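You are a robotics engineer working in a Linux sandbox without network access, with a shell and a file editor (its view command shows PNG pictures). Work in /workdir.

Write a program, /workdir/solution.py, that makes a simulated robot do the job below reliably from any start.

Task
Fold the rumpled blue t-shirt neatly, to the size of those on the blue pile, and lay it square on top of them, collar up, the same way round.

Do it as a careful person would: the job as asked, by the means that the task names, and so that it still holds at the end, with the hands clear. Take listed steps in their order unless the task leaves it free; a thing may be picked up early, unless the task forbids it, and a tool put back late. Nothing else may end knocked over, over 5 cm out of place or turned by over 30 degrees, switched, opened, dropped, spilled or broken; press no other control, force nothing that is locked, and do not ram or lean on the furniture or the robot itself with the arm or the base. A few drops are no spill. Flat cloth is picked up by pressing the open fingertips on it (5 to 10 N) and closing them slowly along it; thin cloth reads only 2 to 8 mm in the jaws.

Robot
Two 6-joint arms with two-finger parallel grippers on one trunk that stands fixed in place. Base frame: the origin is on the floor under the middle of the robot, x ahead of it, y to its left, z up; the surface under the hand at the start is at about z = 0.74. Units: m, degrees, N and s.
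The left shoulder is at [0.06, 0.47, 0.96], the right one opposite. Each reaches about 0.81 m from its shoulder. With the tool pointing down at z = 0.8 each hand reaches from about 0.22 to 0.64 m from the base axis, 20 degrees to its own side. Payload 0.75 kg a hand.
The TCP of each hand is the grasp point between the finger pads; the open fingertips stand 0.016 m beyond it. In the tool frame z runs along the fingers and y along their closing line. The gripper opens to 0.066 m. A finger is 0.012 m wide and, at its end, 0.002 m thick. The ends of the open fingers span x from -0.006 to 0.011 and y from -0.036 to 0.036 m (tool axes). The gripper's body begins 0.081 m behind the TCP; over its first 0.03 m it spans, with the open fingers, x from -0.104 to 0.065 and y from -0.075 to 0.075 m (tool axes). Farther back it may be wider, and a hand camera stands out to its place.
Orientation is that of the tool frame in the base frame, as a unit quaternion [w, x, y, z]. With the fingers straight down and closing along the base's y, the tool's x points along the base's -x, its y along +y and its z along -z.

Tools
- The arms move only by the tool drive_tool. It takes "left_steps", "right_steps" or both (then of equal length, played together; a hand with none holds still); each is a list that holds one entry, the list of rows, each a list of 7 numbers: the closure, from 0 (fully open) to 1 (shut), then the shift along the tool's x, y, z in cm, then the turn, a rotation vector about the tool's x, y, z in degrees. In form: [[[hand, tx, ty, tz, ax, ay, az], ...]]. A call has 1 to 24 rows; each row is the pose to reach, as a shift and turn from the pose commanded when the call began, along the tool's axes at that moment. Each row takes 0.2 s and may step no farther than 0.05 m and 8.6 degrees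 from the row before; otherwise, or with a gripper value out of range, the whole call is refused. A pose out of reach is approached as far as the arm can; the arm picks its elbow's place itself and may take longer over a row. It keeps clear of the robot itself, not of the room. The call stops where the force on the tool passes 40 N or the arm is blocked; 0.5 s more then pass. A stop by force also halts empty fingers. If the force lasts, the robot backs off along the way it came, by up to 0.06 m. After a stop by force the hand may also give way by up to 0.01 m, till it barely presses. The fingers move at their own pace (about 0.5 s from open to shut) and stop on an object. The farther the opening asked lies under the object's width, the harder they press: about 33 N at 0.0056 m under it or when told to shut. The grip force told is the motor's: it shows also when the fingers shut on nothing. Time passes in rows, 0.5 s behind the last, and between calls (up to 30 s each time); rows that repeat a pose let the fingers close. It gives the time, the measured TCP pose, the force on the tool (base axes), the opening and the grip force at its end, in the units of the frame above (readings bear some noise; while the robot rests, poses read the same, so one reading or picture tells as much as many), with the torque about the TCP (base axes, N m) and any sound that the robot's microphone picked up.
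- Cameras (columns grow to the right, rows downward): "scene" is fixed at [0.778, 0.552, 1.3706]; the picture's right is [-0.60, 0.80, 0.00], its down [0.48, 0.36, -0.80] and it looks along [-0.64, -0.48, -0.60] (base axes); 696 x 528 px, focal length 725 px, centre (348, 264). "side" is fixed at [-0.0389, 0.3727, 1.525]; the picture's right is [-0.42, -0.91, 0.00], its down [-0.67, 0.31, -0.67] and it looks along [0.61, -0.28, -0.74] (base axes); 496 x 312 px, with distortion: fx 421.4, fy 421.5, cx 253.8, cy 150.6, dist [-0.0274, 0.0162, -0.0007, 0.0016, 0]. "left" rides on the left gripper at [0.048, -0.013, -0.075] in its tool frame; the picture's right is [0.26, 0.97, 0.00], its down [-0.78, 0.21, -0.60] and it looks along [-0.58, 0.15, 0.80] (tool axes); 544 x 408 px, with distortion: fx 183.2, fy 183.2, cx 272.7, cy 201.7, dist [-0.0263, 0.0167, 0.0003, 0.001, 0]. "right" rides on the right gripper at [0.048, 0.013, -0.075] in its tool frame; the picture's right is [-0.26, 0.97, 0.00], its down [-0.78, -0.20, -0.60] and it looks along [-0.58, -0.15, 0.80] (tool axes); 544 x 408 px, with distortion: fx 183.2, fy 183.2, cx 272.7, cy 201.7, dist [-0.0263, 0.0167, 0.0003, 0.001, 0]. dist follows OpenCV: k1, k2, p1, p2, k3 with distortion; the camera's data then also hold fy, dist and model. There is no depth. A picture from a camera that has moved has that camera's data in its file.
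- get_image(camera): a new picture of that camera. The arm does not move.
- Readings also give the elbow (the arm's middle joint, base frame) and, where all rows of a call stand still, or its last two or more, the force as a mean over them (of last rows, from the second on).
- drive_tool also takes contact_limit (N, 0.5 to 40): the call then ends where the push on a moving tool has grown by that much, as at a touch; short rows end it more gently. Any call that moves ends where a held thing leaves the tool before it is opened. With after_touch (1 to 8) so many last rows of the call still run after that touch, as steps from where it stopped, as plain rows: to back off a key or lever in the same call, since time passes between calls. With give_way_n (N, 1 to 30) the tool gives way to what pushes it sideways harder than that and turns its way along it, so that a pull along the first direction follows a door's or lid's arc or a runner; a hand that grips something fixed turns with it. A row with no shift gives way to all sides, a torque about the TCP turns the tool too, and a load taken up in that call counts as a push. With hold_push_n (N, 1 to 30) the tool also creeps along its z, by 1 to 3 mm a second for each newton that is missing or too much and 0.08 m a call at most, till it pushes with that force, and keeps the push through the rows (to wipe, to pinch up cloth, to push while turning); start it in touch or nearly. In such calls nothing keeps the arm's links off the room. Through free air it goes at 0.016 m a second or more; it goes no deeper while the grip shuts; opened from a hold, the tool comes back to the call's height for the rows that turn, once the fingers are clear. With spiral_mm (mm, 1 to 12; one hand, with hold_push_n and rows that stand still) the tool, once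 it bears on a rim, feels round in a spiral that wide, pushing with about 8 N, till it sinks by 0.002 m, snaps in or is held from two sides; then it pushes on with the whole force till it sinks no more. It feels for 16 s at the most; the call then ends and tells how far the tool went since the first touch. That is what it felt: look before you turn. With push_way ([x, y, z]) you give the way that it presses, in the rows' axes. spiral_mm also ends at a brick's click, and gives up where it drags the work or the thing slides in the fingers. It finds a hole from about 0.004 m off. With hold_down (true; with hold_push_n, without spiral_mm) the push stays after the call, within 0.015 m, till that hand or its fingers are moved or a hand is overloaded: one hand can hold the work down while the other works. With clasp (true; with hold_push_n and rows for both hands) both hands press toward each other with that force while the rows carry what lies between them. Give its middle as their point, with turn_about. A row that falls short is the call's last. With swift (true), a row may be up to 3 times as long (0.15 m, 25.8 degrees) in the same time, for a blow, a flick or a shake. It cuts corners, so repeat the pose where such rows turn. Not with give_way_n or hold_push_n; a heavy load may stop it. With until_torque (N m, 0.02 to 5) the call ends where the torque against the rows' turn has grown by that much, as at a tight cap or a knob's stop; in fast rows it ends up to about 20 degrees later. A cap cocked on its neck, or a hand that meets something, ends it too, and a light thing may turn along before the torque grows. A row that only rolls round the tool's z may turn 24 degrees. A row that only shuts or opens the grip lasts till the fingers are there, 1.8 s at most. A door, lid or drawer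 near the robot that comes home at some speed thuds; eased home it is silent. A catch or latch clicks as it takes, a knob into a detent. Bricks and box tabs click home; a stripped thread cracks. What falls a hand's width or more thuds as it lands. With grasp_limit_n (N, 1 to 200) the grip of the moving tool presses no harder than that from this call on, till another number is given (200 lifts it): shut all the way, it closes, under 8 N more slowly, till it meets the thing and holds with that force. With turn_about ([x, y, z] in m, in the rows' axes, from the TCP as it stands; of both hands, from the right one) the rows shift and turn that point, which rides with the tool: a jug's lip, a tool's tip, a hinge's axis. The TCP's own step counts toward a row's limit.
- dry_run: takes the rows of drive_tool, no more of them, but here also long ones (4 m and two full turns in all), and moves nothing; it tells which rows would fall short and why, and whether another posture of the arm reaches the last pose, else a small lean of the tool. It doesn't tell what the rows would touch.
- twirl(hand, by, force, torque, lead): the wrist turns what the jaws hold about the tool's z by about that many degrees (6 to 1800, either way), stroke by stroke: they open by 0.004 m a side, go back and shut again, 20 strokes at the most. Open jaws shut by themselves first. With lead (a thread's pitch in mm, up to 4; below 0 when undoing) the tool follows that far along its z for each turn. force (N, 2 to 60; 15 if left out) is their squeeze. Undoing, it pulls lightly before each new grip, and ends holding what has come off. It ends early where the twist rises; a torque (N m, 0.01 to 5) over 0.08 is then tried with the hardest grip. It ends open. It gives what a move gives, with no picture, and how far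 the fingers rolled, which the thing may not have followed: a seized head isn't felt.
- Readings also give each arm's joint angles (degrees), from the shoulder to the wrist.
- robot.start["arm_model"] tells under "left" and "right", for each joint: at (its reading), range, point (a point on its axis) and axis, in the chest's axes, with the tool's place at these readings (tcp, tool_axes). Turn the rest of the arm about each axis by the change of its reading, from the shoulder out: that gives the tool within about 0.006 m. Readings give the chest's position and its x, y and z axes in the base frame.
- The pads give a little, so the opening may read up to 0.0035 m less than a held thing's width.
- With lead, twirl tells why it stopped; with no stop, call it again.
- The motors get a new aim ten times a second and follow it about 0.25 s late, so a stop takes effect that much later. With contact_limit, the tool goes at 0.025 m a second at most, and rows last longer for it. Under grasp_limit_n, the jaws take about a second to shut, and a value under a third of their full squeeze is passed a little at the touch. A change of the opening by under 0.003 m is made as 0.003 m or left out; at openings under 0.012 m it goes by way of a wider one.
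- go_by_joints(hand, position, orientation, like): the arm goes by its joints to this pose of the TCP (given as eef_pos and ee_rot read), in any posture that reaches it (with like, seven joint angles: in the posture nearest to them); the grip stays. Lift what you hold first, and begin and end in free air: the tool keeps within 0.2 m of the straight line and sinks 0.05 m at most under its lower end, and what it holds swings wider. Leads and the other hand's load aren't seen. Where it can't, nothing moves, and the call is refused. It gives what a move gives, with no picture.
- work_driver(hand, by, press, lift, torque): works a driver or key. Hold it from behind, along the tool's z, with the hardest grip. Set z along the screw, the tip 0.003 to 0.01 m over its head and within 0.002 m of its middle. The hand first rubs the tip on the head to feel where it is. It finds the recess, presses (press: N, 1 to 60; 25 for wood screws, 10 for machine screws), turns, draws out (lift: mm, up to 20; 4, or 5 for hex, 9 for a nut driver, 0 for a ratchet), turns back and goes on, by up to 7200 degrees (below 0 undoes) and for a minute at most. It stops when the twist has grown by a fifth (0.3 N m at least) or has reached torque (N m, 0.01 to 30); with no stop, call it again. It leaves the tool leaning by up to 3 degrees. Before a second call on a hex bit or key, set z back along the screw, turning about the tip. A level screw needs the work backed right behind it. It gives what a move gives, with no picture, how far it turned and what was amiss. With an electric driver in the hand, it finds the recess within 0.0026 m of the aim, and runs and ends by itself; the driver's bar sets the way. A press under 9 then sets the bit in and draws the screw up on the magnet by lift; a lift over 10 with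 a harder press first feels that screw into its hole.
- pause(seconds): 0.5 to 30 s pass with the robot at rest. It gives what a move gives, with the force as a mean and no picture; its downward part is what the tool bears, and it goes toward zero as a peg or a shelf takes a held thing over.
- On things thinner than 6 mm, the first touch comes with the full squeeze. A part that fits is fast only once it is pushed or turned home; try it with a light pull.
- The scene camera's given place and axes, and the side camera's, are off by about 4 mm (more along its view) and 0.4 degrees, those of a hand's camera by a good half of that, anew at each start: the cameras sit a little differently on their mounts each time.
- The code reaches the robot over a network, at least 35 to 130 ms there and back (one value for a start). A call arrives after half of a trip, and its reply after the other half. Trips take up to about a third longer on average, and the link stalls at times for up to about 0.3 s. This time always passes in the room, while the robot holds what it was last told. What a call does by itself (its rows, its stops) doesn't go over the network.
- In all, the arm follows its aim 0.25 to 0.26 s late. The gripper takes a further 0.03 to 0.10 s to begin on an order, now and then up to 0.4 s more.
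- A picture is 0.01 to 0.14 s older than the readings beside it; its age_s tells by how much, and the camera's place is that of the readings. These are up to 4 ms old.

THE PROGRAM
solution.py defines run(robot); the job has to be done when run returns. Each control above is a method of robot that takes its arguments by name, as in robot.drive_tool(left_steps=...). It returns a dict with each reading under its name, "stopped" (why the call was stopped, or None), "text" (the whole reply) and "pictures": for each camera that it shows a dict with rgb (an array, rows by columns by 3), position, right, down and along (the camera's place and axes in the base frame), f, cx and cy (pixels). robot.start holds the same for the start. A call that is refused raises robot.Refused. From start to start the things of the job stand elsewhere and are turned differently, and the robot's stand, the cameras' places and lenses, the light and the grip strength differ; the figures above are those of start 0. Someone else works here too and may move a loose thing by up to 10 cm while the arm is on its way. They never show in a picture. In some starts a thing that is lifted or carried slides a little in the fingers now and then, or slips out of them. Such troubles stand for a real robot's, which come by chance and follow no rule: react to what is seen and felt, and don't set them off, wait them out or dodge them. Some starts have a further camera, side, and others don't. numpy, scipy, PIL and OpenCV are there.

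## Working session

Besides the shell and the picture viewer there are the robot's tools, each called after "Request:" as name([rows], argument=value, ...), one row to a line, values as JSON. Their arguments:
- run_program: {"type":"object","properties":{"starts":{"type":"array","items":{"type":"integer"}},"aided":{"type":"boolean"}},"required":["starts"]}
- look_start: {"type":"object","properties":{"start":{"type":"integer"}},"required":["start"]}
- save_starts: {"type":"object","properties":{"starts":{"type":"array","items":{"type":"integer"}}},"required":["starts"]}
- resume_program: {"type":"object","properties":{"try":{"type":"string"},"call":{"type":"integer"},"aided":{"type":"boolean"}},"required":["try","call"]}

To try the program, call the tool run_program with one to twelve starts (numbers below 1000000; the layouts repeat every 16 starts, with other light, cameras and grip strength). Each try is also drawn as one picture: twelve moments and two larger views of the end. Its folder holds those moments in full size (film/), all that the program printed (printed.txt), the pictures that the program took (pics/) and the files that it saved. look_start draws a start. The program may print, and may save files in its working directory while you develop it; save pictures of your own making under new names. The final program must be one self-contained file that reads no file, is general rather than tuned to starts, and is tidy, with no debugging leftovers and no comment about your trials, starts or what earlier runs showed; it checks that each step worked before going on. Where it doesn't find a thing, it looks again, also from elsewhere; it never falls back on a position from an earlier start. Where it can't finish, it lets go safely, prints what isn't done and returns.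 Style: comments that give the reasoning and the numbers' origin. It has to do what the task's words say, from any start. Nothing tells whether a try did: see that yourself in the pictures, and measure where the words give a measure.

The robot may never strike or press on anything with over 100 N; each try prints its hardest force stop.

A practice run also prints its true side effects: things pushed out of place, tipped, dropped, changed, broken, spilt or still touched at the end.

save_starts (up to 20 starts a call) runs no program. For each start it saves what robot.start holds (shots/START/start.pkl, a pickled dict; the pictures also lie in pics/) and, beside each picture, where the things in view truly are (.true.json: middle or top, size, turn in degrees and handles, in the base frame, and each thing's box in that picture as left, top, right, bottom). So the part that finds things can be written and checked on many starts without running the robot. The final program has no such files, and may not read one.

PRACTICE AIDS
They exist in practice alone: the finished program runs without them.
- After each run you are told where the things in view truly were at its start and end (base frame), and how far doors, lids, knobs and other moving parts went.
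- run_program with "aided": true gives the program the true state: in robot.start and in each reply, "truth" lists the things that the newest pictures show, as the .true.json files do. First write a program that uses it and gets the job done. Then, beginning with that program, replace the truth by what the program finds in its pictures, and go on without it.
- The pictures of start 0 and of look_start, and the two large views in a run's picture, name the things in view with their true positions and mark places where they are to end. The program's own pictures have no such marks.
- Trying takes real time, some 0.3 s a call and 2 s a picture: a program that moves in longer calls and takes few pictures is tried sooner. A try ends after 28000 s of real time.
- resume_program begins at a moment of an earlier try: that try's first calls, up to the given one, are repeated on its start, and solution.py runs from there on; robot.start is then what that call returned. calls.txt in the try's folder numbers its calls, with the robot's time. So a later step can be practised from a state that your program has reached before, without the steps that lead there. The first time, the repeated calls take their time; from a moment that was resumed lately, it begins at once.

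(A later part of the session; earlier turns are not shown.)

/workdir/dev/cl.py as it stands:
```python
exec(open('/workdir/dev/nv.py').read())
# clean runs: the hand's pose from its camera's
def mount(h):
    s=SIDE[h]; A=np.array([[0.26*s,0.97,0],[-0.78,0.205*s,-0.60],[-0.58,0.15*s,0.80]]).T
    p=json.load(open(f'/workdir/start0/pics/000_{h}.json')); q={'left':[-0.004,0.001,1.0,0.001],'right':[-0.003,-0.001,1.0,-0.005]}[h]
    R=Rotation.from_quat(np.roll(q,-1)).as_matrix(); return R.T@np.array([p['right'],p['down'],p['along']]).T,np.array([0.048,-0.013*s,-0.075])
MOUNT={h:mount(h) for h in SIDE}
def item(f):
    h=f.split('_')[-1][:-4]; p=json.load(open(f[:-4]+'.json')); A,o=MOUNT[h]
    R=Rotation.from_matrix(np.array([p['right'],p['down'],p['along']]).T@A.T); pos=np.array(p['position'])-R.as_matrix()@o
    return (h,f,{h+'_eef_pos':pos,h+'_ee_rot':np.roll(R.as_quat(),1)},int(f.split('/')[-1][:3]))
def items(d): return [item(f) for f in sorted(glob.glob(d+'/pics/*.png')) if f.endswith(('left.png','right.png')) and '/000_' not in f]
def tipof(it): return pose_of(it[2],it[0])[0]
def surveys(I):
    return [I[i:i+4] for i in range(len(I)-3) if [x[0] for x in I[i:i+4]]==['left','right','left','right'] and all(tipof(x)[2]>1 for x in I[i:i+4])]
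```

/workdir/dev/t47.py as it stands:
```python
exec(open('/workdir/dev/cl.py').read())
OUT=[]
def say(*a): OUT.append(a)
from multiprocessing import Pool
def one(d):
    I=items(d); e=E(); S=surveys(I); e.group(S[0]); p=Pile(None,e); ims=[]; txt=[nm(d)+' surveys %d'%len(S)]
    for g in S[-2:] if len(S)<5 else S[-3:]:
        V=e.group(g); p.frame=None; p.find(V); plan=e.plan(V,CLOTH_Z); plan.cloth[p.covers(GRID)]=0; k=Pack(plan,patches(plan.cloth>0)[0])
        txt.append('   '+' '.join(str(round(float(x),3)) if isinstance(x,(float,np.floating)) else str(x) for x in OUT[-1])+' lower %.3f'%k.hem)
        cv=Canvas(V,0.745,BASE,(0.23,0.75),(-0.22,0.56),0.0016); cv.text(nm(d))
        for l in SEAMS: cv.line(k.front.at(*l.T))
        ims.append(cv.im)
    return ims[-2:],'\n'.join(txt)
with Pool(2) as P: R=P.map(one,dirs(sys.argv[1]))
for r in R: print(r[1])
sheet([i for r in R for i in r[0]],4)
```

View /workdir/dev/v.png

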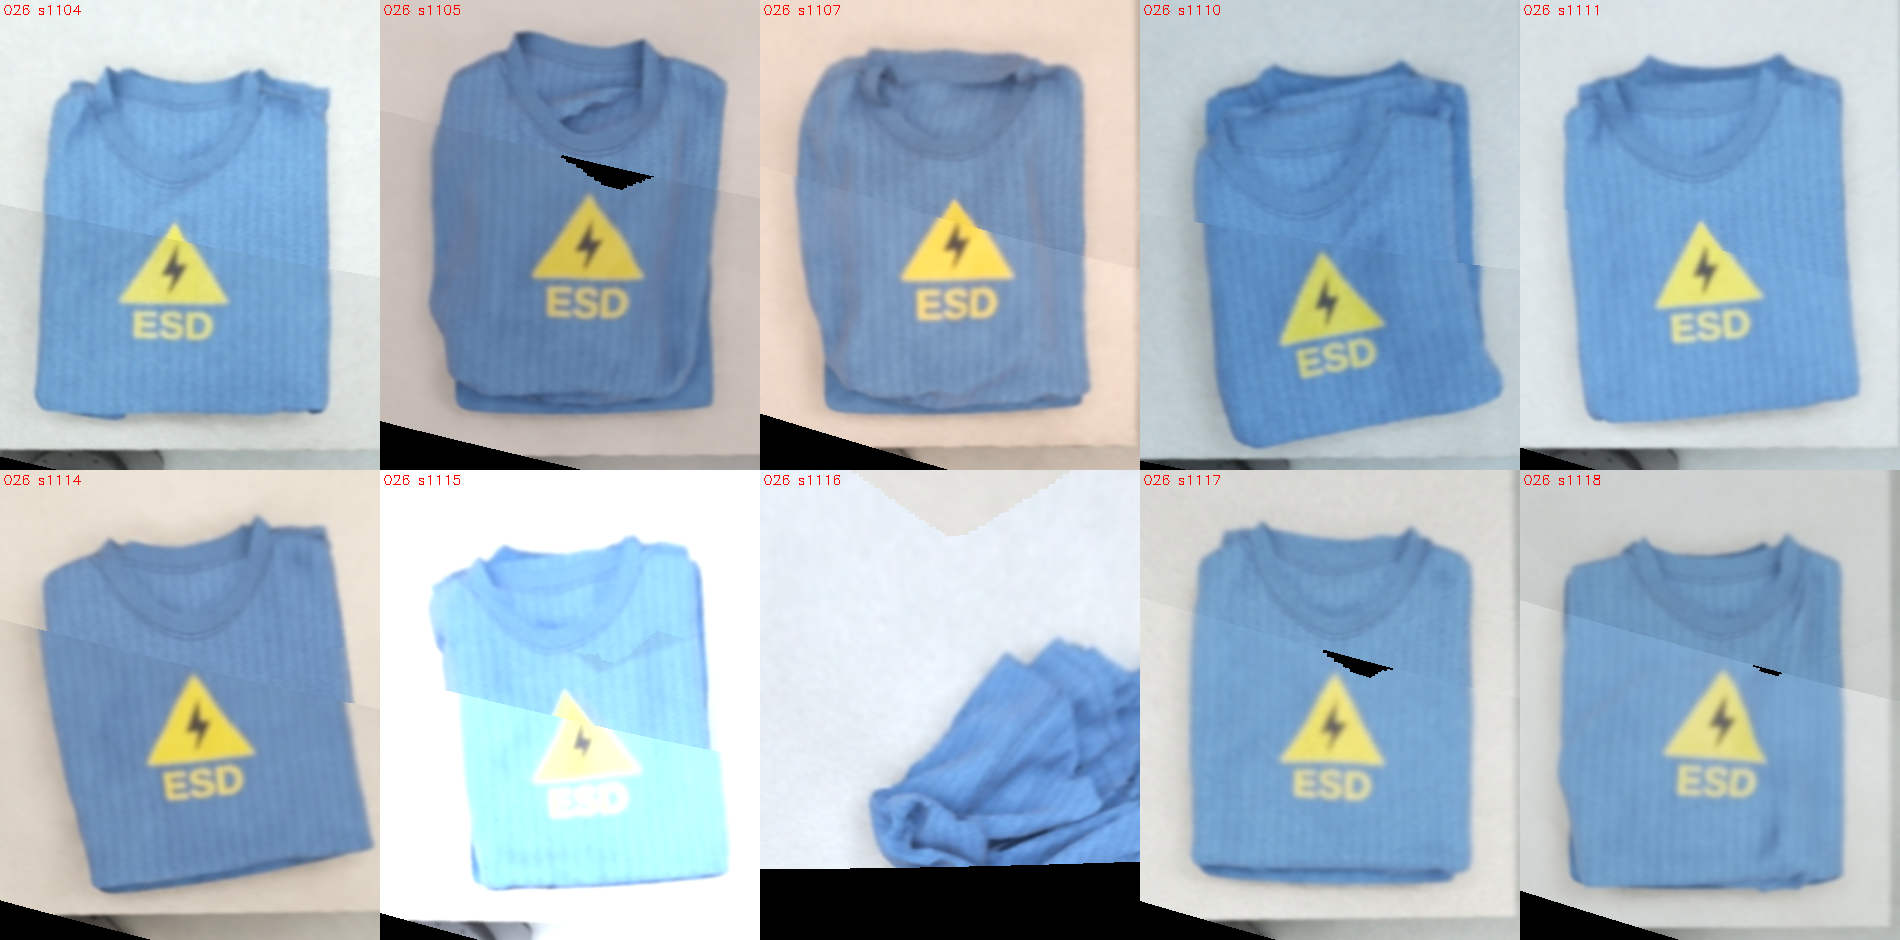

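```bash
cd /workdir; (python dev/t47.py 026 && cp dev/v.png dev/v47.png); (python dev/t48.py 026 && cp dev/v.png dev/v48.png); sed -n 740,1099p solution.py
```

```text
026 s1104 surveys 4
   pack foot [0.29  0.232] 2.0 0.879 width 0.479 collar [ 0.339 -0.003] -3.5 clear 0.328 hem 0.02 0.026 foot [0.001, 0.002, 0.002, 0.001, 0.004] lower 0.328
   pack foot [0.35  0.202] -20.5 0.914 width 0.478 collar [ 0.349 -0.002] -2.0 clear 0.472 hem 0.016 0.018 foot [0.001, 0.0, 0.002, 0.0, 0.004] lower 0.335
026 s1105 surveys 4
   pack foot [0.326 0.221] -1.0 0.918 width 0.486 collar [0.354 0.016] 2.5 clear 0.182 hem 0.024 0.028 foot [0.002, 0.001, -0.0, 0.002, 0.001] lower 0.326
   pack foot [0.366 0.19 ] -21.0 0.947 width 0.491 collar [0.349 0.014] 1.5 clear 0.585 hem -0.001 0.007 foot [-0.003, -0.0, 0.0, -0.003, -0.002] lower 0.325
026 s1107 surveys 4
   pack foot [0.284 0.234] 0.0 0.934 width 0.491 collar [0.37  0.021] 3.5 clear 0.139 hem -0.045 -0.019 foot [-0.002, 0.0, 0.002, 0.0, 0.002] lower 0.306
   pack foot [0.339 0.212] -22.0 0.965 width 0.494 collar [0.351 0.008] -0.5 clear 0.558 hem 0.003 0.007 foot [0.001, -0.0, -0.0, -0.0, 0.001] lower 0.329
026 s1110 surveys 4
   pack foot [0.295 0.237] 4.0 0.795 width 0.48 collar [ 0.322 -0.011] -5.5 clear 0.469 hem 0.046 0.047 foot [0.005, -0.0, -0.001, 0.007, -0.005] lower 0.332
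   pack foot [0.341 0.209] -21.0 0.886 width 0.484 collar [ 0.335 -0.002] -1.0 clear 0.498 hem 0.03 0.032 foot [0.003, 0.0, -0.002, -0.001, 0.002] lower 0.341
026 s1111 surveys 4
   pack foot [0.29  0.234] 1.0 0.861 width 0.478 collar [0.335 0.01 ] -1.5 clear 0.447 hem 0.029 0.031 foot [0.001, 0.004, -0.0, 0.002, 0.004] lower 0.336
   pack foot [0.343 0.204] -20.0 0.948 width 0.491 collar [0.343 0.002] -1.5 clear 0.557 hem 0.022 0.025 foot [0.004, -0.001, -0.001, 0.0, 0.001] lower 0.337
026 s1114 surveys 4
   pack foot [0.308 0.216] 2.0 0.917 width 0.487 collar [ 0.379 -0.009] -2.0 clear 0.147 hem -0.009 -0.016 foot [0.001, 0.0, 0.002, 0.001, 0.0] lower 0.339
   pack foot [0.345 0.192] -20.0 0.921 width 0.489 collar [ 0.348 -0.014] -4.0 clear 0.522 hem 0.022 0.021 foot [-0.0, -0.001, 0.001, -0.003, 0.0] lower 0.339
026 s1115 surveys 4
   pack foot [0.298 0.24 ] 0.0 0.872 width 0.487 collar [0.333 0.009] -2.0 clear 0.33 hem 0.012 0.018 foot [-0.0, -0.0, 0.006, 0.002, 0.002] lower 0.317
   pack foot [0.343 0.209] -21.0 0.962 width 0.492 collar [0.337 0.016] 1.0 clear 0.471 hem 0.008 0.013 foot [-0.001, -0.001, -0.001, 0.002, 0.0] lower 0.322
026 s1116 surveys 8
   pack foot [0.341 0.111] -7.5 0.481 width 0.43 collar [0.325 0.004] 3.5 clear 0.029 hem -0.247 -0.018 foot [0.022, -0.003, -0.0, 0.04, 0.04] lower 0.034
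   pack foot [0.341 0.112] -7.5 0.484 width 0.431 collar [0.325 0.004] 3.5 clear 0.03 hem -0.247 -0.018 foot [0.023, -0.002, 0.0, 0.04, 0.04] lower 0.034
   pack foot [0.341 0.114] -7.5 0.485 width 0.43 collar [0.323 0.004] 3.0 clear 0.041 hem -0.246 -0.019 foot [0.022, -0.003, -0.0, 0.04, 0.04] lower 0.034
026 s1117 surveys 4
   pack foot [0.32  0.216] 0.0 0.916 width 0.492 collar [0.35  0.016] 3.0 clear 0.174 hem 0.007 0.009 foot [0.006, 0.002, -0.0, 0.002, 0.004] lower 0.328
   pack foot [0.363 0.19 ] -22.0 0.947 width 0.492 collar [0.345 0.004] 0.0 clear 0.644 hem 0.014 0.018 foot [0.002, -0.001, -0.002, 0.0, 0.002] lower 0.333
026 s1118 surveys 4
   pack foot [0.318 0.215] 1.0 0.875 width 0.484 collar [0.343 0.004] -1.5 clear 0.526 hem 0.006 0.011 foot [0.003, 0.0, -0.0, 0.001, 0.004] lower 0.322
   pack foot [0.36  0.197] -21.0 0.954 width 0.493 collar [0.345 0.004] -0.5 clear 0.553 hem 0.008 0.012 foot [0.002, -0.001, -0.0, 0.001, -0.002] lower 0.328
            self.home = None


# --------------------------------------------------------------------------------------------- the shirt

def rumpled_marks(cells):
    """The heading across the rumpled shirt, its far hem corner, and a spot on the sleeve at its other end."""
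    along = np.linalg.eigh(np.cov(cells.T))[1][:, 1]
    frame = Frame([0, 0], heading(along * np.sign(along[1])) - 90)
    far, left = frame.own(cells).T
    # Its far side is nearly straight, and gives the heading better than its bulk does.
    steps = np.arange(left.min() + 0.05, left.max() - 0.05, 0.005)
    slope = theilslopes([far[np.abs(left - step) < 0.003].max() for step in steps], steps)[0]
    yaw = frame.angle - np.degrees(np.arctan(slope)) - 2.2
    shoulder, cuff = extreme(cells, yaw - 123), extreme(cells, yaw - 43)
    return yaw, extreme(cells, yaw + 32), shoulder + 0.25 * (cuff - shoulder)


class Pack:
    """The shirt where it lies folded in half, front up, with the fold (its "foot") toward the robot."""

    def __init__(self, plan, mask):
        lower_edge = np.array([(0.08, 1), (0, 1), (0, -1), (0.08, -1)]) * [1, SHIRT_WIDTH / 2]
        foot, score = locate(plan.cloth, [lower_edge], Frame(GRID[mask].mean(0) - 0.17 * unit(-12), -12),
                             0.11, 28, depth=0.03)
        self.found = score > 0.6 and (plan.print[mask] > 0).any()
        # Wrinkles make the foot narrower than the shirt. It ends at the first gap; a sleeve may lie beyond that.
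        out = np.arange(0.2, 0.256, 0.001)
        left, right = (out[np.argmax(np.r_[read(plan.cloth, foot.at(0.03, side * out[:-1])) < 0, True])]
                       for side in (1, -1))
        self.frame, self.width = Frame(foot.at(0, (left - right) / 2), foot.angle), min(left + right, SHIRT_WIDTH)
        self.cells = self.frame.own(GRID[mask])
        # The seams tell where the upper layer lies; its outline would not, as the hem reaches as far.
        front, clearness = locate(plan.seams, SEAMS, Frame(self.frame.at(PACK_LENGTH, 0), foot.angle),
                                  0.04, 8, depth=0.007, ridge=True)
        self.open = clearness > 0.23     # about 0.5 with the collar in view, 0.1 while it lies doubled over the print
        self.length, self.middle = self.frame.own(front.origin)
        # Wrinkles shift one side against the other, so the shoulder to be pinched is fitted by its own seams.
        right_side, _ = locate(plan.seams, SEAMS[len(SEAMS) // 2:], front, 0.02, 4, depth=0.007, ridge=True)
        self.shoulder = self.frame.own(right_side.at(shoulder_drop(SHOULDER_GRIP), SHOULDER_GRIP))
        # The hem may be hidden at the grip, but it shows on both sides, where the shoulders slope away.
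        # Where it is hidden there too, what the upper layer leaves of the shirt's length tells.
        self.hem = np.interp(self.shoulder[1], [-0.2, 0.2], [self.top(-0.2), self.top(0.2)])
        if self.hem < self.shoulder[0] - 0.02:
            self.hem = min(self.hem, SHIRT_LENGTH + 0.004 - self.length)

    def fold(self, left):
        """Where the fold lies, so far to the left of the middle; it is not quite straight."""
        return np.clip(self.cells[np.abs(self.cells[:, 1] - left) < 0.008, 0].min(initial=1), -0.02, 0.04)

    def top(self, left):
        return self.cells[np.abs(self.cells[:, 1] - left) < 0.003, 0].max(initial=0)


# Where and how a hand pinches. A close look corrects the spot by `steer` at the most; that is kept small near
# raised edges, which show shifted in a view from above. `wad` is the most cloth that the jaws are to hold.
Grip = namedtuple('Grip', 'spot yaw gap lean steer wad', defaults=(0.045, 0, 0.04, FULL_GAP))


class Job:
    def __init__(self, robot):
        self.arms = Arms(robot)
        self.eyes = Eyes(self.arms)
        self.pile = Pile(self.arms, self.eyes)
        self.foot_hangs = self.setbacks = 0

    @property
    def edge(self):
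        return self.eyes.table[0, -1]

    def pinch(self, plan, grips, rows=2, dip=0):
        """Pinches the cloth with each hand at its grip, and checks by the opening that it is held.

        From close above, the hand's camera shows where the cloth lies against the fingers, whatever the arm's error.
        """
        arms, spots = self.arms, {hand: grip.spot for hand, grip in grips.items()}

        def over(height):
            ways = {}
            for hand, grip in grips.items():
                tip, axes = raised(spots[hand], TABLE_Z + height), pinching(hand, spots[hand], grip.yaw, grip.lean)
                ways[hand] = [Way(tip, self.eyes.levelled(hand, tip, axes, dip), grip.gap)]
            return ways

        for attempt in range(3):
            arms.move(over(0.09), lean=False)
            arms.move(over(0.035), 0.025, lean=False)
            for hand, grip in grips.items() if attempt == 0 else ():
                shift, agreement = drift(plan, self.eyes.close_up(hand), spots[hand])
                if agreement < 0.5:
                    raise Setback('the shirt does not lie where it was seen')
                spots[hand] = spots[hand] + shift * min(1, grip.steer / (np.linalg.norm(shift) + 1e-9))
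            for height in (0.02, 0.005):
                arms.move(over(height), 0.02, offset=True, lean=False)
            arms.close_on_table(grips, rows)
            # Under 1 mm, the jaws hold just a shred of the edge. That, or too thick a wad, is put up with only at
            # the last attempt; from a narrower opening the fingers gather less.
            arms.holding |= {hand for hand, grip in grips.items()
                             if 0.001 <= arms.width(hand) <= grip.wad or (attempt == 2 and not arms.empty(hand))}
            grips = {hand: grip._replace(gap=grip.gap - 0.006 * (arms.width(hand) > grip.wad))
                     for hand, grip in grips.items() if hand not in arms.holding}
            if not grips:
                return
            arms.release({hand: [0, 0] for hand in grips})
        raise Setback('the fingers do not get hold of the cloth')

    def spread_out(self, plan, mask):
        """Lifts the shirt by its far side and draws it out over the table. The right hand keeps the sleeve."""
        arms = self.arms
        yaw, corner, sleeve = rumpled_marks(GRID[mask])
        if not 0.48 < np.linalg.norm(corner - sleeve) < 0.60:       # 0.555 m of cloth lie between the two
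            raise Setback('the shirt lies too much in a heap to tell its corner and sleeve')
        corner = corner - spin([0.002, 0.006], yaw)
        self.pinch(plan, {'left': Grip(corner, yaw, 0.05), 'right': Grip(sleeve, yaw - 10, 0.05, steer=0)}, rows=3)
        arms.move({hand: [Way(arms.tip(hand) + [0, 0, 0.1])] for hand in SIDE})
        # It hangs just in front of the table, as there is no height to clear it. The grips are kept 0.555 to 0.58 m
        # apart, which is taut but does not pull them off. Farther left, the hand could meet things beside the table.
        front, y = self.edge - 0.03, {'left': 0.549, 'right': -0.005}

        def path(**points):
            return {hand: [Way([x, y[hand], z], tool(0)) for x, z in points[hand]] for hand in SIDE}

        lift = path(left=[(0.38, 1.05), (0.33, 1.34), (front, 1.34)], right=[(0.38, 1.07), (0.33, 1.37), (front, 1.37)])
        for way in lift['left'][:2]:        # some slack while the shirt unrumples
            way.tip[1] -= 0.024
        arms.move(lift)
        # The right hand runs out of reach at x = 0.68, so it stays up and draws the collar to 0.30 m from the edge.
        # Each 0.01 m of height takes up as much cloth as 0.008 m of way does.
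        height, hem = 0.917 + (self.edge - 0.125) / 0.79, min(self.edge + 0.54, 0.775)
        arms.move(path(left=[(front, 1.09), (self.edge + 0.18, height - 0.135),
                             (hem - 0.07 - 0.79 * (height - 1.02), height - 0.17)],
                       right=[(front, 1.12), (self.edge + 0.2, height - 0.02), (0.667, height)]))
        arms.move(path(left=[(hem, TABLE_Z + 0.035)], right=[(0.677, 0.95)]), 0.03)
        arms.release({'left': [-0.01, 0]})

    def take_near_shoulder(self):
        """Pinches the free shoulder with the left hand.

        Gives that grip's distance from the shirt's middle, and how much farther out on its sleeve than meant the
        right hand holds: by so much it has drawn the collar short of its place.
        """
        for posts in ([([0.40, 0.33, 1.13], tool(-15)), ([0.36, 0.16, 1.08], tool(-30, 5))],
                      [([0.36, 0.26, 1.16], tool(-25)), ([0.33, 0.12, 1.03], tool(-20, 5))]):
            plan = self.eyes.plan(self.eyes.survey({'left': posts}), CLOTH_Z)
            plan.cloth[self.pile.covers(GRID)] = 0
            frame, score = locate(plan.cloth, [neckline(-0.26, 0.07)], Frame([self.edge + 0.31, -0.03], -90), 0.15, 45)
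            if score > 0.6:
                break
        else:
            raise Setback('the collar has not come to lie open')
        for out in np.arange(0.235, 0.15, -0.005):
            spot = frame.at(shoulder_drop(out) - 0.01, -out)
            if spot[0] > max(NEAREST_X, self.edge + 0.018):
                break
        self.pinch(plan, {'left': Grip(spot, frame.angle + 105)})
        return out, np.clip(self.edge + 0.302 - frame.origin[0], -0.008, 0.04)

    def fold_in_half(self, out, farther):
        """Hangs the shirt by its shoulders, lays its lower half down toward the robot and its upper half on that."""
        arms = self.arms
        # The hem is to show by 0.01 m at the shoulders, so that a pinch there takes both layers.
        upper = 0.243                   # from the grips to the fold
        fold = max(NEAREST_X + 0.015, self.edge + 0.028)
        hem = fold + 0.58 - upper       # the grips hang 0.60 m over the hem, and the fold's bend takes 0.02 m
        # The right hand holds its sleeve about 0.31 m from the middle, where the shirt is shorter, and goes as far left
        # as it can. The hands part 0.01 m more than the cloth is long, as the least slack lets it sag and wrinkle.
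        # Held farther out, the sleeve gives slack and lets that side hang lower; the hand makes up for both.
        longer = {'left': 0.003 + 0.4 * (0.235 - out), 'right': -0.037 + 0.4 * farther}
        reached = SHOULDER['right'][1] + np.sqrt(0.68 ** 2 - (hem - 0.087) ** 2)
        y = {'right': max(reached - 0.4 * farther, -0.085)}     # beyond that, the sleeve would lie in the pile's way
        y['left'] = y['right'] + 0.32 + out + 0.4 * farther

        def path(*points):
            """Waypoints from (x, height over the table, whether the cloth slants to there from the fold)."""
            ways = {hand: [] for hand in SIDE}
            for (x, z, slants), hand in product(points, SIDE):
                along = np.array([max(x - fold, 0) * slants, 0, z])
                tip = [x, y[hand], TABLE_Z + z] + longer[hand] * along / np.linalg.norm(along)
                ways[hand].append(Way(tip, tool(-90)))
            return ways

        arms.move({'left': [Way(arms.tip('left') + [0, 0, 0.08])]})
        rise = {'left': [Way([0.28, 0.13, 1.10], tool(-30)), Way([0.36, y['left'] - 0.08, 1.33], tool(-65))],
                'right': [Way([0.60, -0.03, 1.15], tool(-30)), Way([0.54, y['right'], 1.31], tool(-65))]}
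        arms.move({hand: rise[hand] + top for hand, top in path((0.50, 0.64, 0)).items()})
        arms.move(path((hem, 0.64, 0)), 0.015)
        # The hands lead the landing cloth by some 0.04 m; set down from straight above, it would wrinkle.
        arms.follow(path((hem - 0.055, 0.592, 0), (hem - 0.175, 0.47, 0), (fold - 0.04, upper + 0.025, 0)), 0.03)
        arms.follow(path((fold - 0.035, upper - 0.005, 0), (fold + 0.1, upper - 0.08, 1),
                         (fold + upper - 0.06, 0.09, 1), (fold + upper, 0.025, 1)), 0.03)
        arms.release({hand: [0.02, 0] for hand in SIDE})

    def hang_by_foot(self, plan, pack):
        """Hangs the pack by its fold and lays it down, collar first. The new fold runs through the two grips."""
        arms = self.arms
        wrinkled = (SHIRT_WIDTH - pack.width) / 2
        # The hem hides if the lower layer is under 0.328 m long; a deeper pinch then takes from the upper layer.
        depth = FOLD_GRIP + np.clip(0.328 - pack.hem, 0, 0.012)
        spots = {hand: pack.frame.at(pack.fold(side * FOOT_GRIP) + depth, side * (FOOT_GRIP - wrinkled))
                 for hand, side in SIDE.items()}
        self.pinch(plan, {hand: Grip(spots[hand], pack.frame.angle - 90 * side) for hand, side in SIDE.items()})
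        self.foot_hangs += 1
        # The hands part by what the wrinkles hold, and by 0.016 m for their lag; the knit gives 2 N for each 0.01 m.
        middle = (arms.tip('left') + arms.tip('right')) / 2
        half = np.linalg.norm(arms.tip('left') - arms.tip('right')) / 2 + wrinkled + 0.008
        # The pack lands turned toward the right hand, as far from the pile as lets that hand reach its shoulder.
        angle = -21
        x = max(NEAREST_X, self.edge) - spin([0, -FOOT_GRIP], angle)[0]
        shoulder = Frame([x, 0], angle).at(0.31, -PILE_HALF[1]) - SHOULDER['right'][:2]
        foot = Frame([x, np.sqrt(0.685 ** 2 - shoulder[0] ** 2) - shoulder[1]], angle)

        def held(frame, up, z, eased=0):
            return {hand: Way(raised(frame.at(up, side * (half - eased)), TABLE_Z + z), tool(frame.angle - 90 * side))
                    for hand, side in SIDE.items()}

        def path(*points):
            return both(held(foot, *point) for point in points)

        arms.move({hand: [Way(arms.tip(hand) + [0, 0, 0.06])] for hand in SIDE}, 0.035)
        arms.move(both([held(Frame(middle[:2], pack.frame.angle), 0.12, 0.27),
                        held(foot, 0.30, 0.445), held(foot, 0.385, 0.42)]), 0.035)
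        # The hands stay a little farther out than they are high, so that the cloth is drawn along, not curled under.
        # They ease the stretch before they open, or the fold would snap toward the hand that opens last.
        arms.move(path((0.385, 0.37)), 0.02)
        arms.follow(path((0.332, 0.31), (0.177, 0.175), (0.027, 0.05, 0.002), (0.012, 0.02, 0.005)))
        arms.release({hand: [0, 0] for hand in SIDE})

    def lay_on_pile(self, plan, pack):
        """Hangs the pack by the line of its right-hand fold and lays it on the pile: left side first, then back."""
        arms, pile = self.arms, self.pile.frame
        line, angle, yaw = pack.middle - PILE_HALF[1] - 0.003, pack.frame.angle, {'left': -90, 'right': 70}
        # The right hand closes square to the shoulder's edge and has to hold both layers. Its inner finger starts
        # on both; the outer one stands beyond both, lower by a layer's thickness, and sweeps them in.
        near = np.clip(pack.hem - 0.005, pack.shoulder[0] - 0.035, pack.shoulder[0]) + 0.002
        gap = np.clip(2 * (pack.top(pack.shoulder[1]) + 0.014 - near), 0.05, FULL_GAP)
        spots = {'right': (near, pack.shoulder[1]), 'left': (pack.fold(line) + FOLD_GRIP, line)}
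        self.pinch(plan, {'right': Grip(pack.frame.at(*spots['right']), angle + yaw['right'], gap, steer=0.012)},
                   rows=3, dip=-3)
        # Over the pile the cloth pulls straight along the left hand's fingers; a wad of many layers would slide out.
        self.pinch(plan, {'left': Grip(pack.frame.at(*spots['left']), angle + yaw['left'], lean=12, wad=0.0063)})
        middle = (arms.tip('left') + arms.tip('right')) / 2
        half = np.linalg.norm(arms.tip('left') - arms.tip('right')) / 2
        # How far the middle between the grips lies above that of the pack; hanging, the foot draws in by 0.006 m.
        centre = (spots['left'][0] + spots['right'][0] - max(pack.length, pack.hem)) / 2 - 0.006
        half += 0.01        # stretched less, the pack hangs cupped and lies down as a dome

        def aloft(*points):
            return {hand: [Way(raised(Frame([x, y], turned).at(-side * half, 0), z), tool(turned + yaw[hand]))
                           for x, y, z, turned in points] for hand, side in SIDE.items()}

        def above(*points):
            """Waypoints from (left of the pile's middle, height over its top, share of the change to the last pose).

            In that pose the stretch is eased, so that the fold does not snap, and the right hand leans out of the way.
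            """
            ways = {hand: [] for hand in SIDE}
            for left, z, share in points:
                # High over the pile, both hands keep back as far as the left one needs to reach.
                ups, apart = centre + 0.005 * (1 - share) - np.arange(0, 0.06, 0.002), half - 0.01 * share ** 2
                reach = np.linalg.norm(raised(pile.at(ups - apart, left), PILE_TOP + z) - SHOULDER['left'], axis=1)
                up = ups[np.argmin(np.maximum(reach, STRETCH - 0.004))]
                ways['left'].append(Way(raised(pile.at(up - apart, left), PILE_TOP + z),
                                        tool(pile.angle + yaw['left'])))
                ways['right'].append(Way(raised(pile.at(up + apart, left + 0.007 + 0.011 * share), PILE_TOP + z),
                                         tool(pile.angle + yaw['right'], 30 * share, pile.angle + 90)))
            return ways

        arms.move({hand: [Way(arms.tip(hand) + [0, 0, 0.06])] for hand in SIDE}, 0.03)
        arms.move(aloft((middle[0], middle[1] + 0.01, 1.02, angle), (middle[0], middle[1] + 0.03, 1.14, angle - 10),
                        (0.42, -0.03, 1.31, -45)), 0.03)
        arms.move(above((-0.108, 0.54, 0)), 0.02)
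        arms.robot.pause(seconds=1.0)
        arms.move(above((-0.098, 0.505, 0)), 0.025)
        arms.follow(above((-0.01, 0.415, 0)))
        arms.follow(above((0.07, 0.335, 0), (0.146, 0.25, 0)))
        arms.follow(above((0.106, 0.183, 0), (0.02, 0.097, 0.33), (-0.067, 0.049, 0.67),
                          (0.015 - PILE_HALF[1], 0.025, 1)))
        self.pile.laden = True
        arms.release({hand: -0.02 * unit(pile.angle + 90) for hand in SIDE})
        arms.move({'left': [Way([0.38, 0.05, 1.02], tool(-40, 10), 0), Way(*Eyes.POSTS['left'][0])]})

    def stack_faults(self):
        """Looks down on the pile and names what is amiss with the shirt on it."""
        pile = self.pile.frame
        posts = [(raised(pile.origin + [ahead, 0], 1.16), tool(0)) for ahead in (-0.1, 0.06)]
        plan = self.eyes.plan(self.eyes.survey({'right': posts}), PILE_TOP + 0.015)
        front, score = locate(plan.print, [PRINT], Frame(pile.at(PILE_HALF[0], 0), pile.angle), 0.1, 20, depth=0.008)
        shift = pile.own(front.at(*PRINT[:3].mean(0))) - PRINT[:3].mean(0) - [PILE_HALF[0], 0]
        overhang = max(((np.abs(pile.own(GRID[mask])) - PILE_HALF).max() for mask in patches(plan.cloth > 0)),
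                       default=0)
        checks = {'its front does not show on top': score < 0.3, 'it lies off the middle': np.abs(shift).max() > 0.035,
                  'it lies askew': abs(front.angle - pile.angle) > 8, 'it sticks out over the pile': overhang > 0.04}
        return [fault for fault, found in checks.items() if found]

    def next_step(self):
        aside = np.array([0, -0.05, -0.02]) * (self.setbacks % 2)      # what was not found is looked for from elsewhere
        views = self.eyes.survey({hand: [(tip + aside, axes) for tip, axes in Eyes.POSTS[hand]] for hand in SIDE})
        self.pile.find(views)
        plan = self.eyes.plan(views, CLOTH_Z)
        plan.cloth[self.pile.covers(GRID)] = 0
        masks = patches(plan.cloth > 0)
        if not masks:
            raise Setback('the shirt is not to be seen')
        pack = Pack(plan, masks[0])
        # There the left hand just reaches over the pile, and the pack's right edge lands just clear of its corner.
        turned = Frame([0.35 + 0.4 * self.edge, -0.245 - 0.33 * self.edge], -79)
        if not pack.found:
            self.pile.go_home()
            self.foot_hangs = 0
            self.spread_out(plan, masks[0])
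            self.fold_in_half(*self.take_near_shoulder())
        elif not self.pile.is_at(turned, slack=2):
            self.pile.slide_to(turned, GRID[masks[0]][:, 1].min())
        elif self.foot_hangs < (1 if pack.open else 3):
            self.hang_by_foot(plan, pack)
        else:
            self.lay_on_pile(plan, pack)

    def let_go(self):
        """Lays what the hands still hold down in the middle of the table, and takes them away open."""
        arms = self.arms
        held, arms.holding = arms.holding, set()
        if any(arms.tip(hand)[2] > TABLE_Z + 0.05 for hand in held):
            middle = np.mean([arms.tip(hand) for hand in held], 0)
            place = np.array([0.45, 0.2 + 0.1 * np.mean([SIDE[hand] for hand in held])])
            with suppress(Setback):
                arms.move({hand: [arms.clear(hand), Way([0.36, 0.5 * SIDE[hand], 1.13], tool(0))]
                           for hand in SIDE if hand not in held})
                arms.move({hand: [Way(raised(place + (arms.tip(hand) - middle)[:2], z),
                                      tool(heading(spin(arms.aim[hand][1][:2, 1], -90)) if len(held) > 1 else 0))
                                  for z in (middle[2], TABLE_Z + 0.05)] for hand in held})
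        with suppress(Setback):
            arms.release({hand: [0, 0] for hand in SIDE if hand in held or arms.tip(hand)[2] < TABLE_Z + 0.1})

    def attempt(self, step):
        """Runs a step and gives its result. After a setback, the hands are left empty and clear."""
        try:
            return step()
        except Setback as trouble:
            print('Setback:', trouble)
            self.setbacks += 1
            self.let_go()


def run(robot):
    job = Job(robot)
    for _ in range(9):      # four steps do the job when all goes well
        if not job.pile.laden and job.setbacks < 4:
            job.attempt(job.next_step)
    for _ in range(2):
        job.attempt(job.pile.go_home)
    faults = job.attempt(job.stack_faults) if job.pile.laden else ['it is not on the pile']
    if faults is None:
        print('The shirt was laid on the pile, but the result could not be checked.')
    elif faults:
        print('Not done with the shirt:', '; '.join(faults))
    else:
        print('The shirt lies folded on the pile.')
    if job.pile.home:
        print('Not done: the pile is not back in its place.')multiprocessing.pool.RemoteTraceback: 
"""
Traceback (most recent call last):
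  File "/workdir/dev/t48.py", line 9, in one
    after=[x for x in I if x[3]>g[-1][3]]; it=after[0]; v=e.v(it,True); sh,ag=drift(plan,e.plan([v],CLOTH_Z),spot); s2=sh*min(1,0.012/(np.linalg.norm(sh)+1e-9))
                                              ~~~~~^^^
IndexError: list index out of range
"""

The above exception was the direct cause of the following exception:

Traceback (most recent call last):
  File "/workdir/dev/t48.py", line 17, in <module>
    with Pool(2) as P: R=P.map(one,dirs(sys.argv[1]))
                         ~~~~~^^^^^^^^^^^^^^^^^^^^^^^
IndexError: list index out of range
```

View /workdir/dev/v47.png

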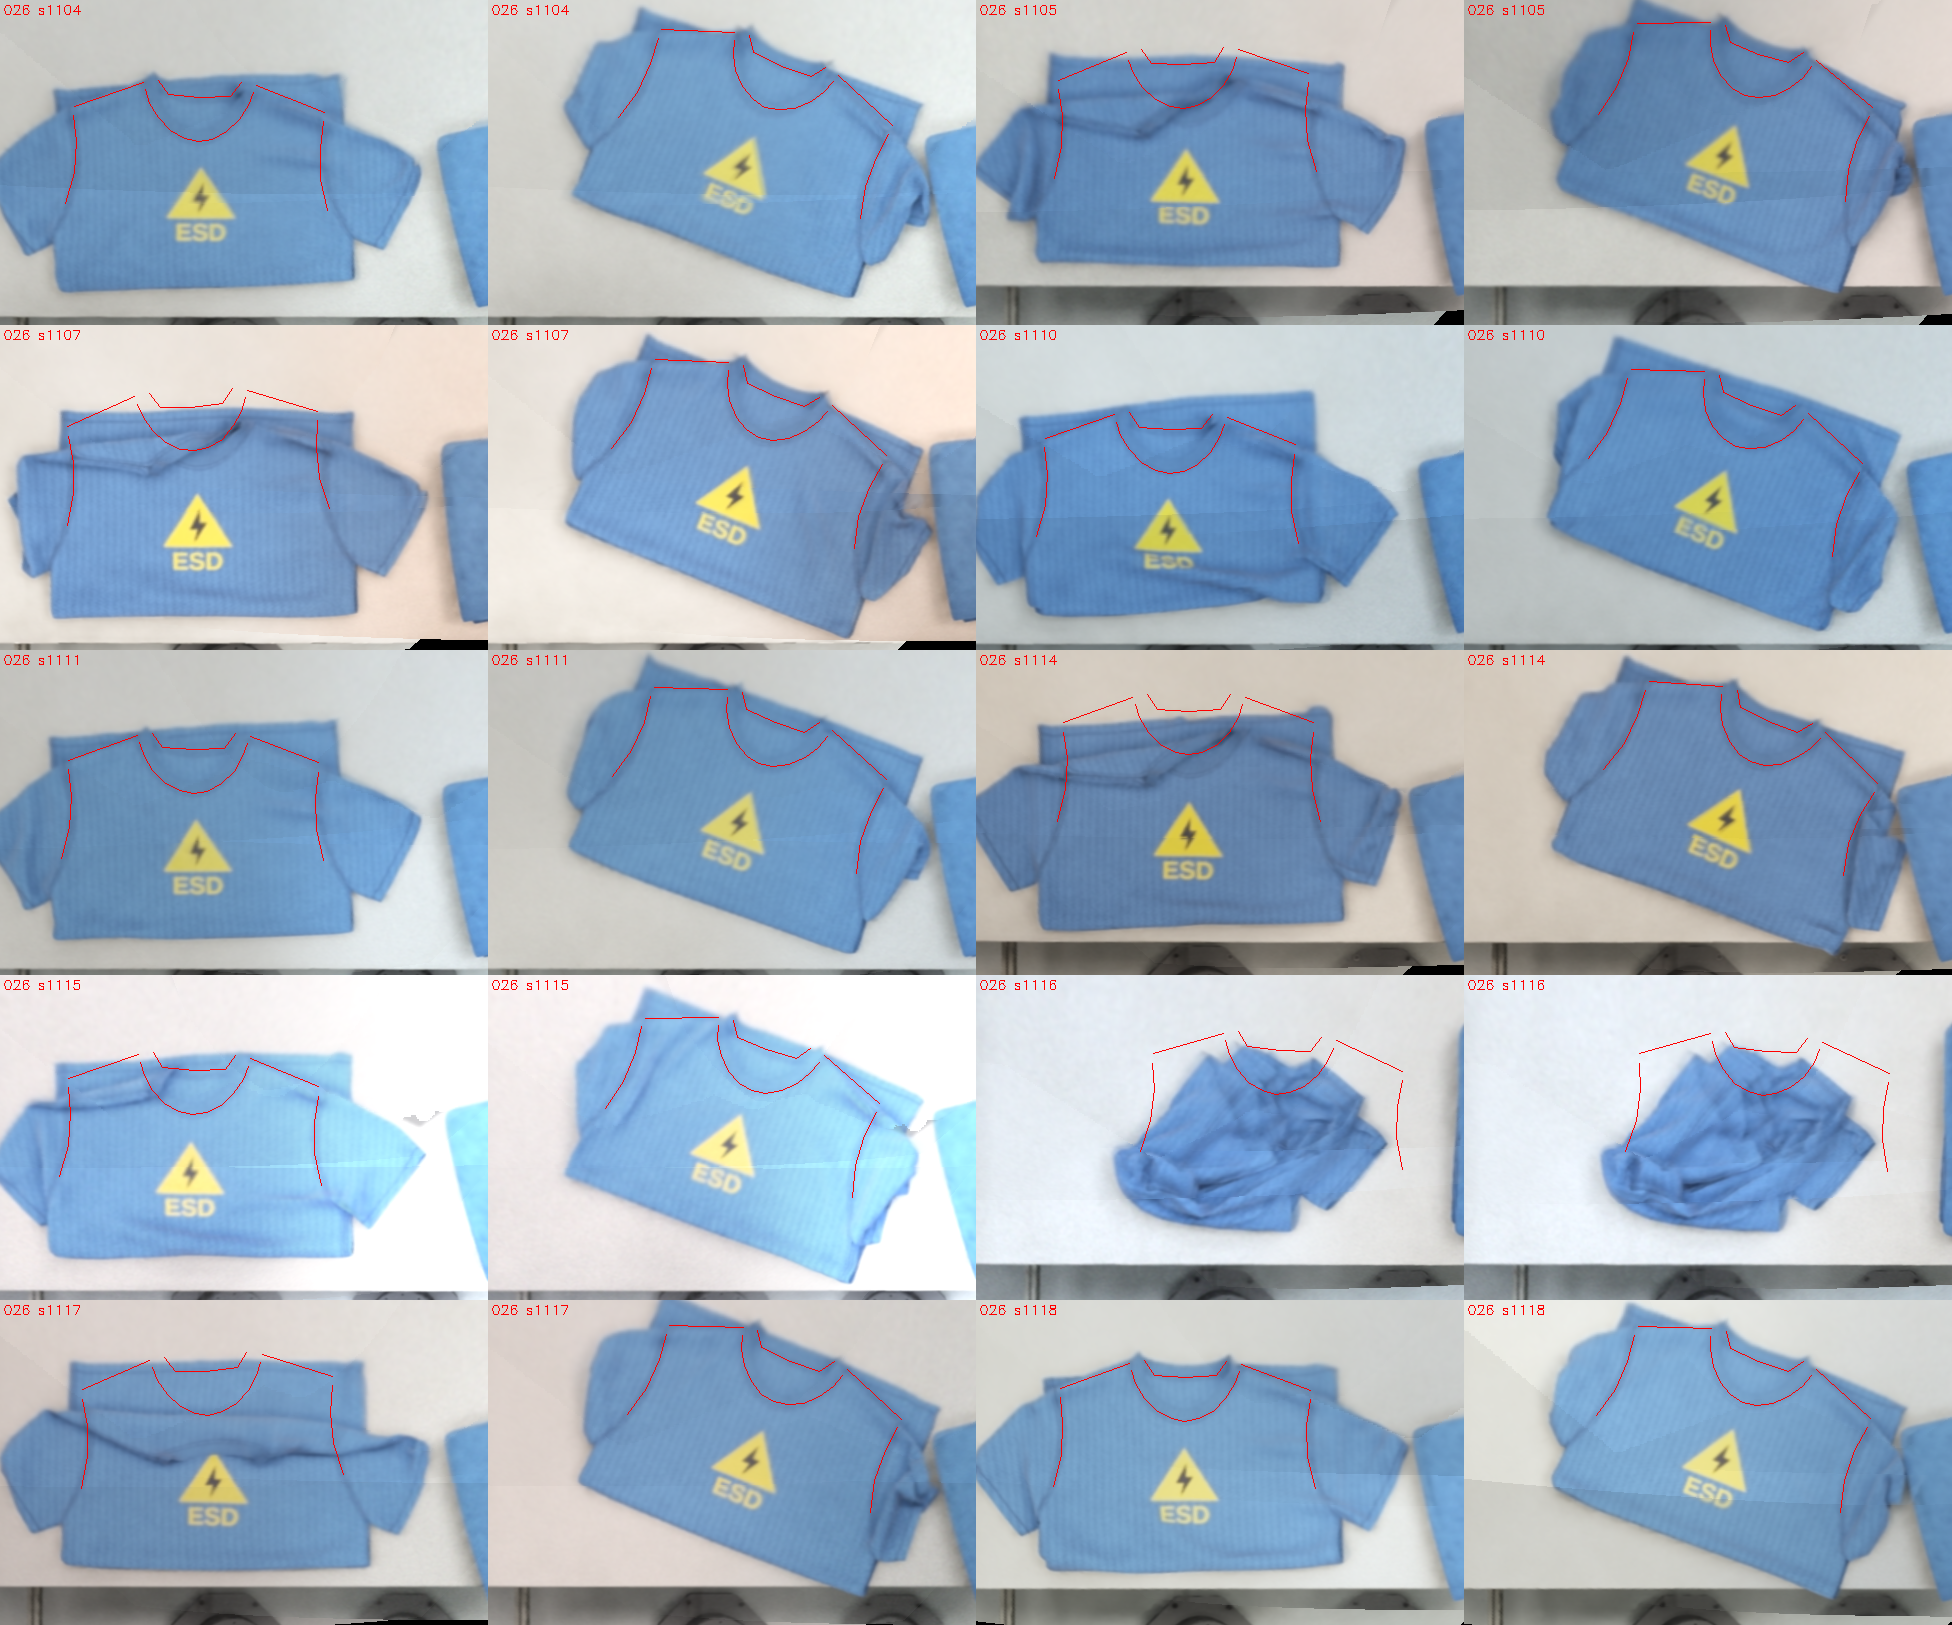

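View /workdir/dev/v48.png

```text
The path /workdir/dev/v48.png does not exist. Please provide a valid path.
```

View /workdir/runs/026_start1116/film.png

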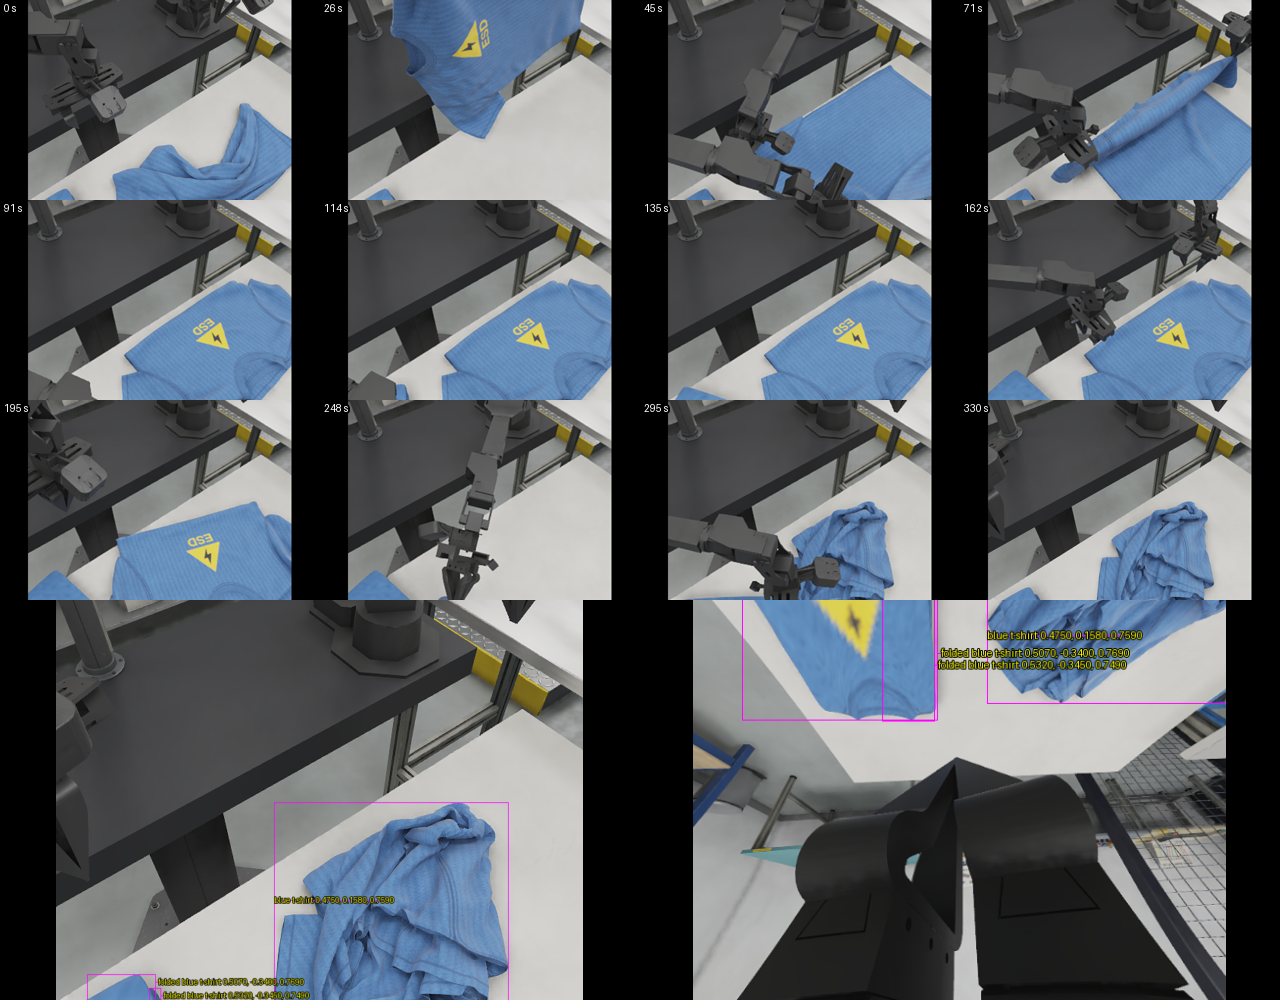

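```bash
cd /workdir; cat dev/t48.py; S="1104 1105 1107 1110 1111 1114 1115 1117 1118"; grep -n "def dirs" -A6 dev/*.py | head -12; S=1104,1105,1107,1110,1111,1114,1115,1117,1118 timeout 40 python dev/t48.py 026
```

```text
exec(open('/workdir/dev/cl.py').read())
def say(*a): pass
from multiprocessing import Pool
def one(d):
    I=items(d); e=E(); S=surveys(I); e.group(S[0]); p=Pile(None,e); g=S[-1]
    V=e.group(g); p.find(V); plan=e.plan(V,CLOTH_Z); plan.cloth[p.covers(GRID)]=0; k=Pack(plan,patches(plan.cloth>0)[0])
    near = np.clip(k.hem - 0.005, k.shoulder[0] - 0.035, k.shoulder[0]) + 0.002
    gap = np.clip(2 * (k.top(k.shoulder[1]) + 0.014 - near), 0.05, FULL_GAP); spot=k.frame.at(near,k.shoulder[1])
    after=[x for x in I if x[3]>g[-1][3]]; it=after[0]; v=e.v(it,True); sh,ag=drift(plan,e.plan([v],CLOTH_Z),spot); s2=sh*min(1,0.012/(np.linalg.norm(sh)+1e-9))
    f=Frame(spot,k.frame.angle); ims=[]
    for VV,c in((V,spot),([v],spot+s2)):
        cv=Canvas(VV,0.745,f,(-0.09,0.08),(-0.14,0.10),0.0006)
        g_=cv.im.astype(np.float32); m=cv2.GaussianBlur(g_,(0,0),25); cv.im=np.clip(m+2.5*(g_-m),0,255).astype(np.uint8)
        for s in(1,-1): cv.dot(c+s*gap/2*unit(k.frame.angle),(255,0,0),3)
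        cv.dot(c,(255,255,0),2); cv.text(nm(d)+' sh %s gap %.3f'%(spin(sh,-k.frame.angle).round(3),gap)); ims.append(cv.im)
    return ims
with Pool(2) as P: R=P.map(one,dirs(sys.argv[1]))
sheet([i for r in R for i in r],4)
dev/nv.py:6:def dirs(run):
dev/nv.py-7-    ds=sorted([d for r in run.split(',') for d in glob.glob(f'/workdir/runs/{r}*')],key=lambda d:(d.split('/')[-1][:3],int(''.join(c for c in d.split('start')[-1].split('_')[0] if c.isdigit()))))
dev/nv.py-8-    if os.environ.get('S'): ds=[d for d in ds if d.split('start')[-1] in os.environ['S'].split(',')]
dev/nv.py-9-    return ds
dev/nv.py-10-def nm(d): return d.split('/')[-1].replace('_start',' s')
dev/nv.py-11-def events(d):
dev/nv.py-12-    """list of ('look',[(cam,file,reading)]) and ('pic',name of preceding call,(cam,file,reading))"""
```

View /workdir/dev/v.png

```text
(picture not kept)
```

```bash
cd /workdir; tail -n 75 runs/026_start1116/calls.txt | cut -c1-220 | head -40; ls runs/026_start1116 runs/026_start1116/film; sed -n 195,235p solution.py
```

```text
122 202.8 s drive_tool
123 210.4 s drive_tool
124 213.4 s drive_tool
125 214.6 s drive_tool
126 214.6 s get_image
127 215.5 s drive_tool
128 216.2 s drive_tool
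129 223.4 s drive_tool
130 224.6 s drive_tool
131 225.4 s go_by_joints
132 226.2 s go_by_joints
133 230.9 s drive_tool
134 235.7 s drive_tool
135 237.2 s pause
136 238.2 s drive_tool
137 240.0 s drive_tool
138 241.7 s drive_tool
139 243.4 s drive_tool
140 245.1 s drive_tool
141 245.9 s go_by_joints
142 248.1 s drive_tool
143 248.9 s go_by_joints
144 254.3 s drive_tool
145 255.3 s drive_tool
146 257.1 s drive_tool
147 259.3 s drive_tool
148 259.4 s get_image
149 259.4 s get_image
150 260.9 s drive_tool
151 261.0 s get_image
152 261.1 s get_image
153 265.0 s drive_tool
154 266.8 s drive_tool
155 269.6 s drive_tool
156 271.6 s drive_tool
157 274.3 s drive_tool
158 274.4 s get_image
159 275.9 s drive_tool
160 275.9 s get_image
161 279.4 s drive_tool
runs/026_start1116:
calls.txt
film
film.png
pics
printed.txt
solution.py

runs/026_start1116/film:
00_0s.png
01_26s.png
02_45s.png
03_71s.png
04_91s.png
05_114s.png
06_135s.png
07_162s.png
08_195s.png
09_248s.png
10_295s.png
11_330s.png
        return self.width(hand) < 0.0003    # even a single squeezed layer of cloth reads more

    def clear(self, hand):
        """A waypoint that takes the hand up, clear of what lies on the table."""
        return Way(np.maximum(self.aim[hand][0], [-1, -1, TABLE_Z + 0.14]))

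    def drive(self, paths, **options):
        """One call with rows of (tip, axes, gap) for each hand. Tells whether all rows were run."""
        steps = {}
        for hand, path in paths.items():
            start, start_axes = self.aim[hand]
            steps[hand + '_steps'] = [[
                np.r_[np.clip(1 - gap / FULL_GAP, 0, 1),
                      100 * start_axes.T @ (tip - start - TIP * (axes - start_axes)[:, 2]),
                      rotation_vector(start_axes.T @ axes)].tolist() for tip, axes, gap in path]]
        try:
            self.reading = self.robot.drive_tool(**steps, **options)
        except self.robot.Refused as refusal:
            raise Setback(str(refusal)) from None
        stopped = self.reading['stopped'] or ''
        whole = not stopped and 'out of reach' not in self.reading['text']
        for hand, path in paths.items():
            self.aim[hand] = path[-1][:2] if whole else self.pose(hand)
            self.gap[hand] = path[-1][2]
            if options or not whole or self.joints(hand)[ELBOW] < STRAIGHT:
                self.adrift.add(hand)
        lost = {hand for hand in self.holding if self.empty(hand)}
        if lost:
            self.holding -= lost
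            raise Setback('the shirt has left the %s hand' % ' and the '.join(sorted(lost)))
        # "Left the tool" is also told of cloth that only shifts in the jaws, so the opening has decided that.
        if stopped and not options and 'left the tool' not in stopped:
            raise Setback(stopped)
        return whole

    def rows(self, ways, step, offset, lean):
        """Straight rows through the waypoints, within the limits of 0.05 m and 8.6 degrees a row."""
        paths = {hand: [(*self.aim[hand], self.gap[hand])] for hand in ways}
        for stage in zip(*ways.values()):
            ends, count = {}, 1
            for hand, way in zip(ways, stage):
```

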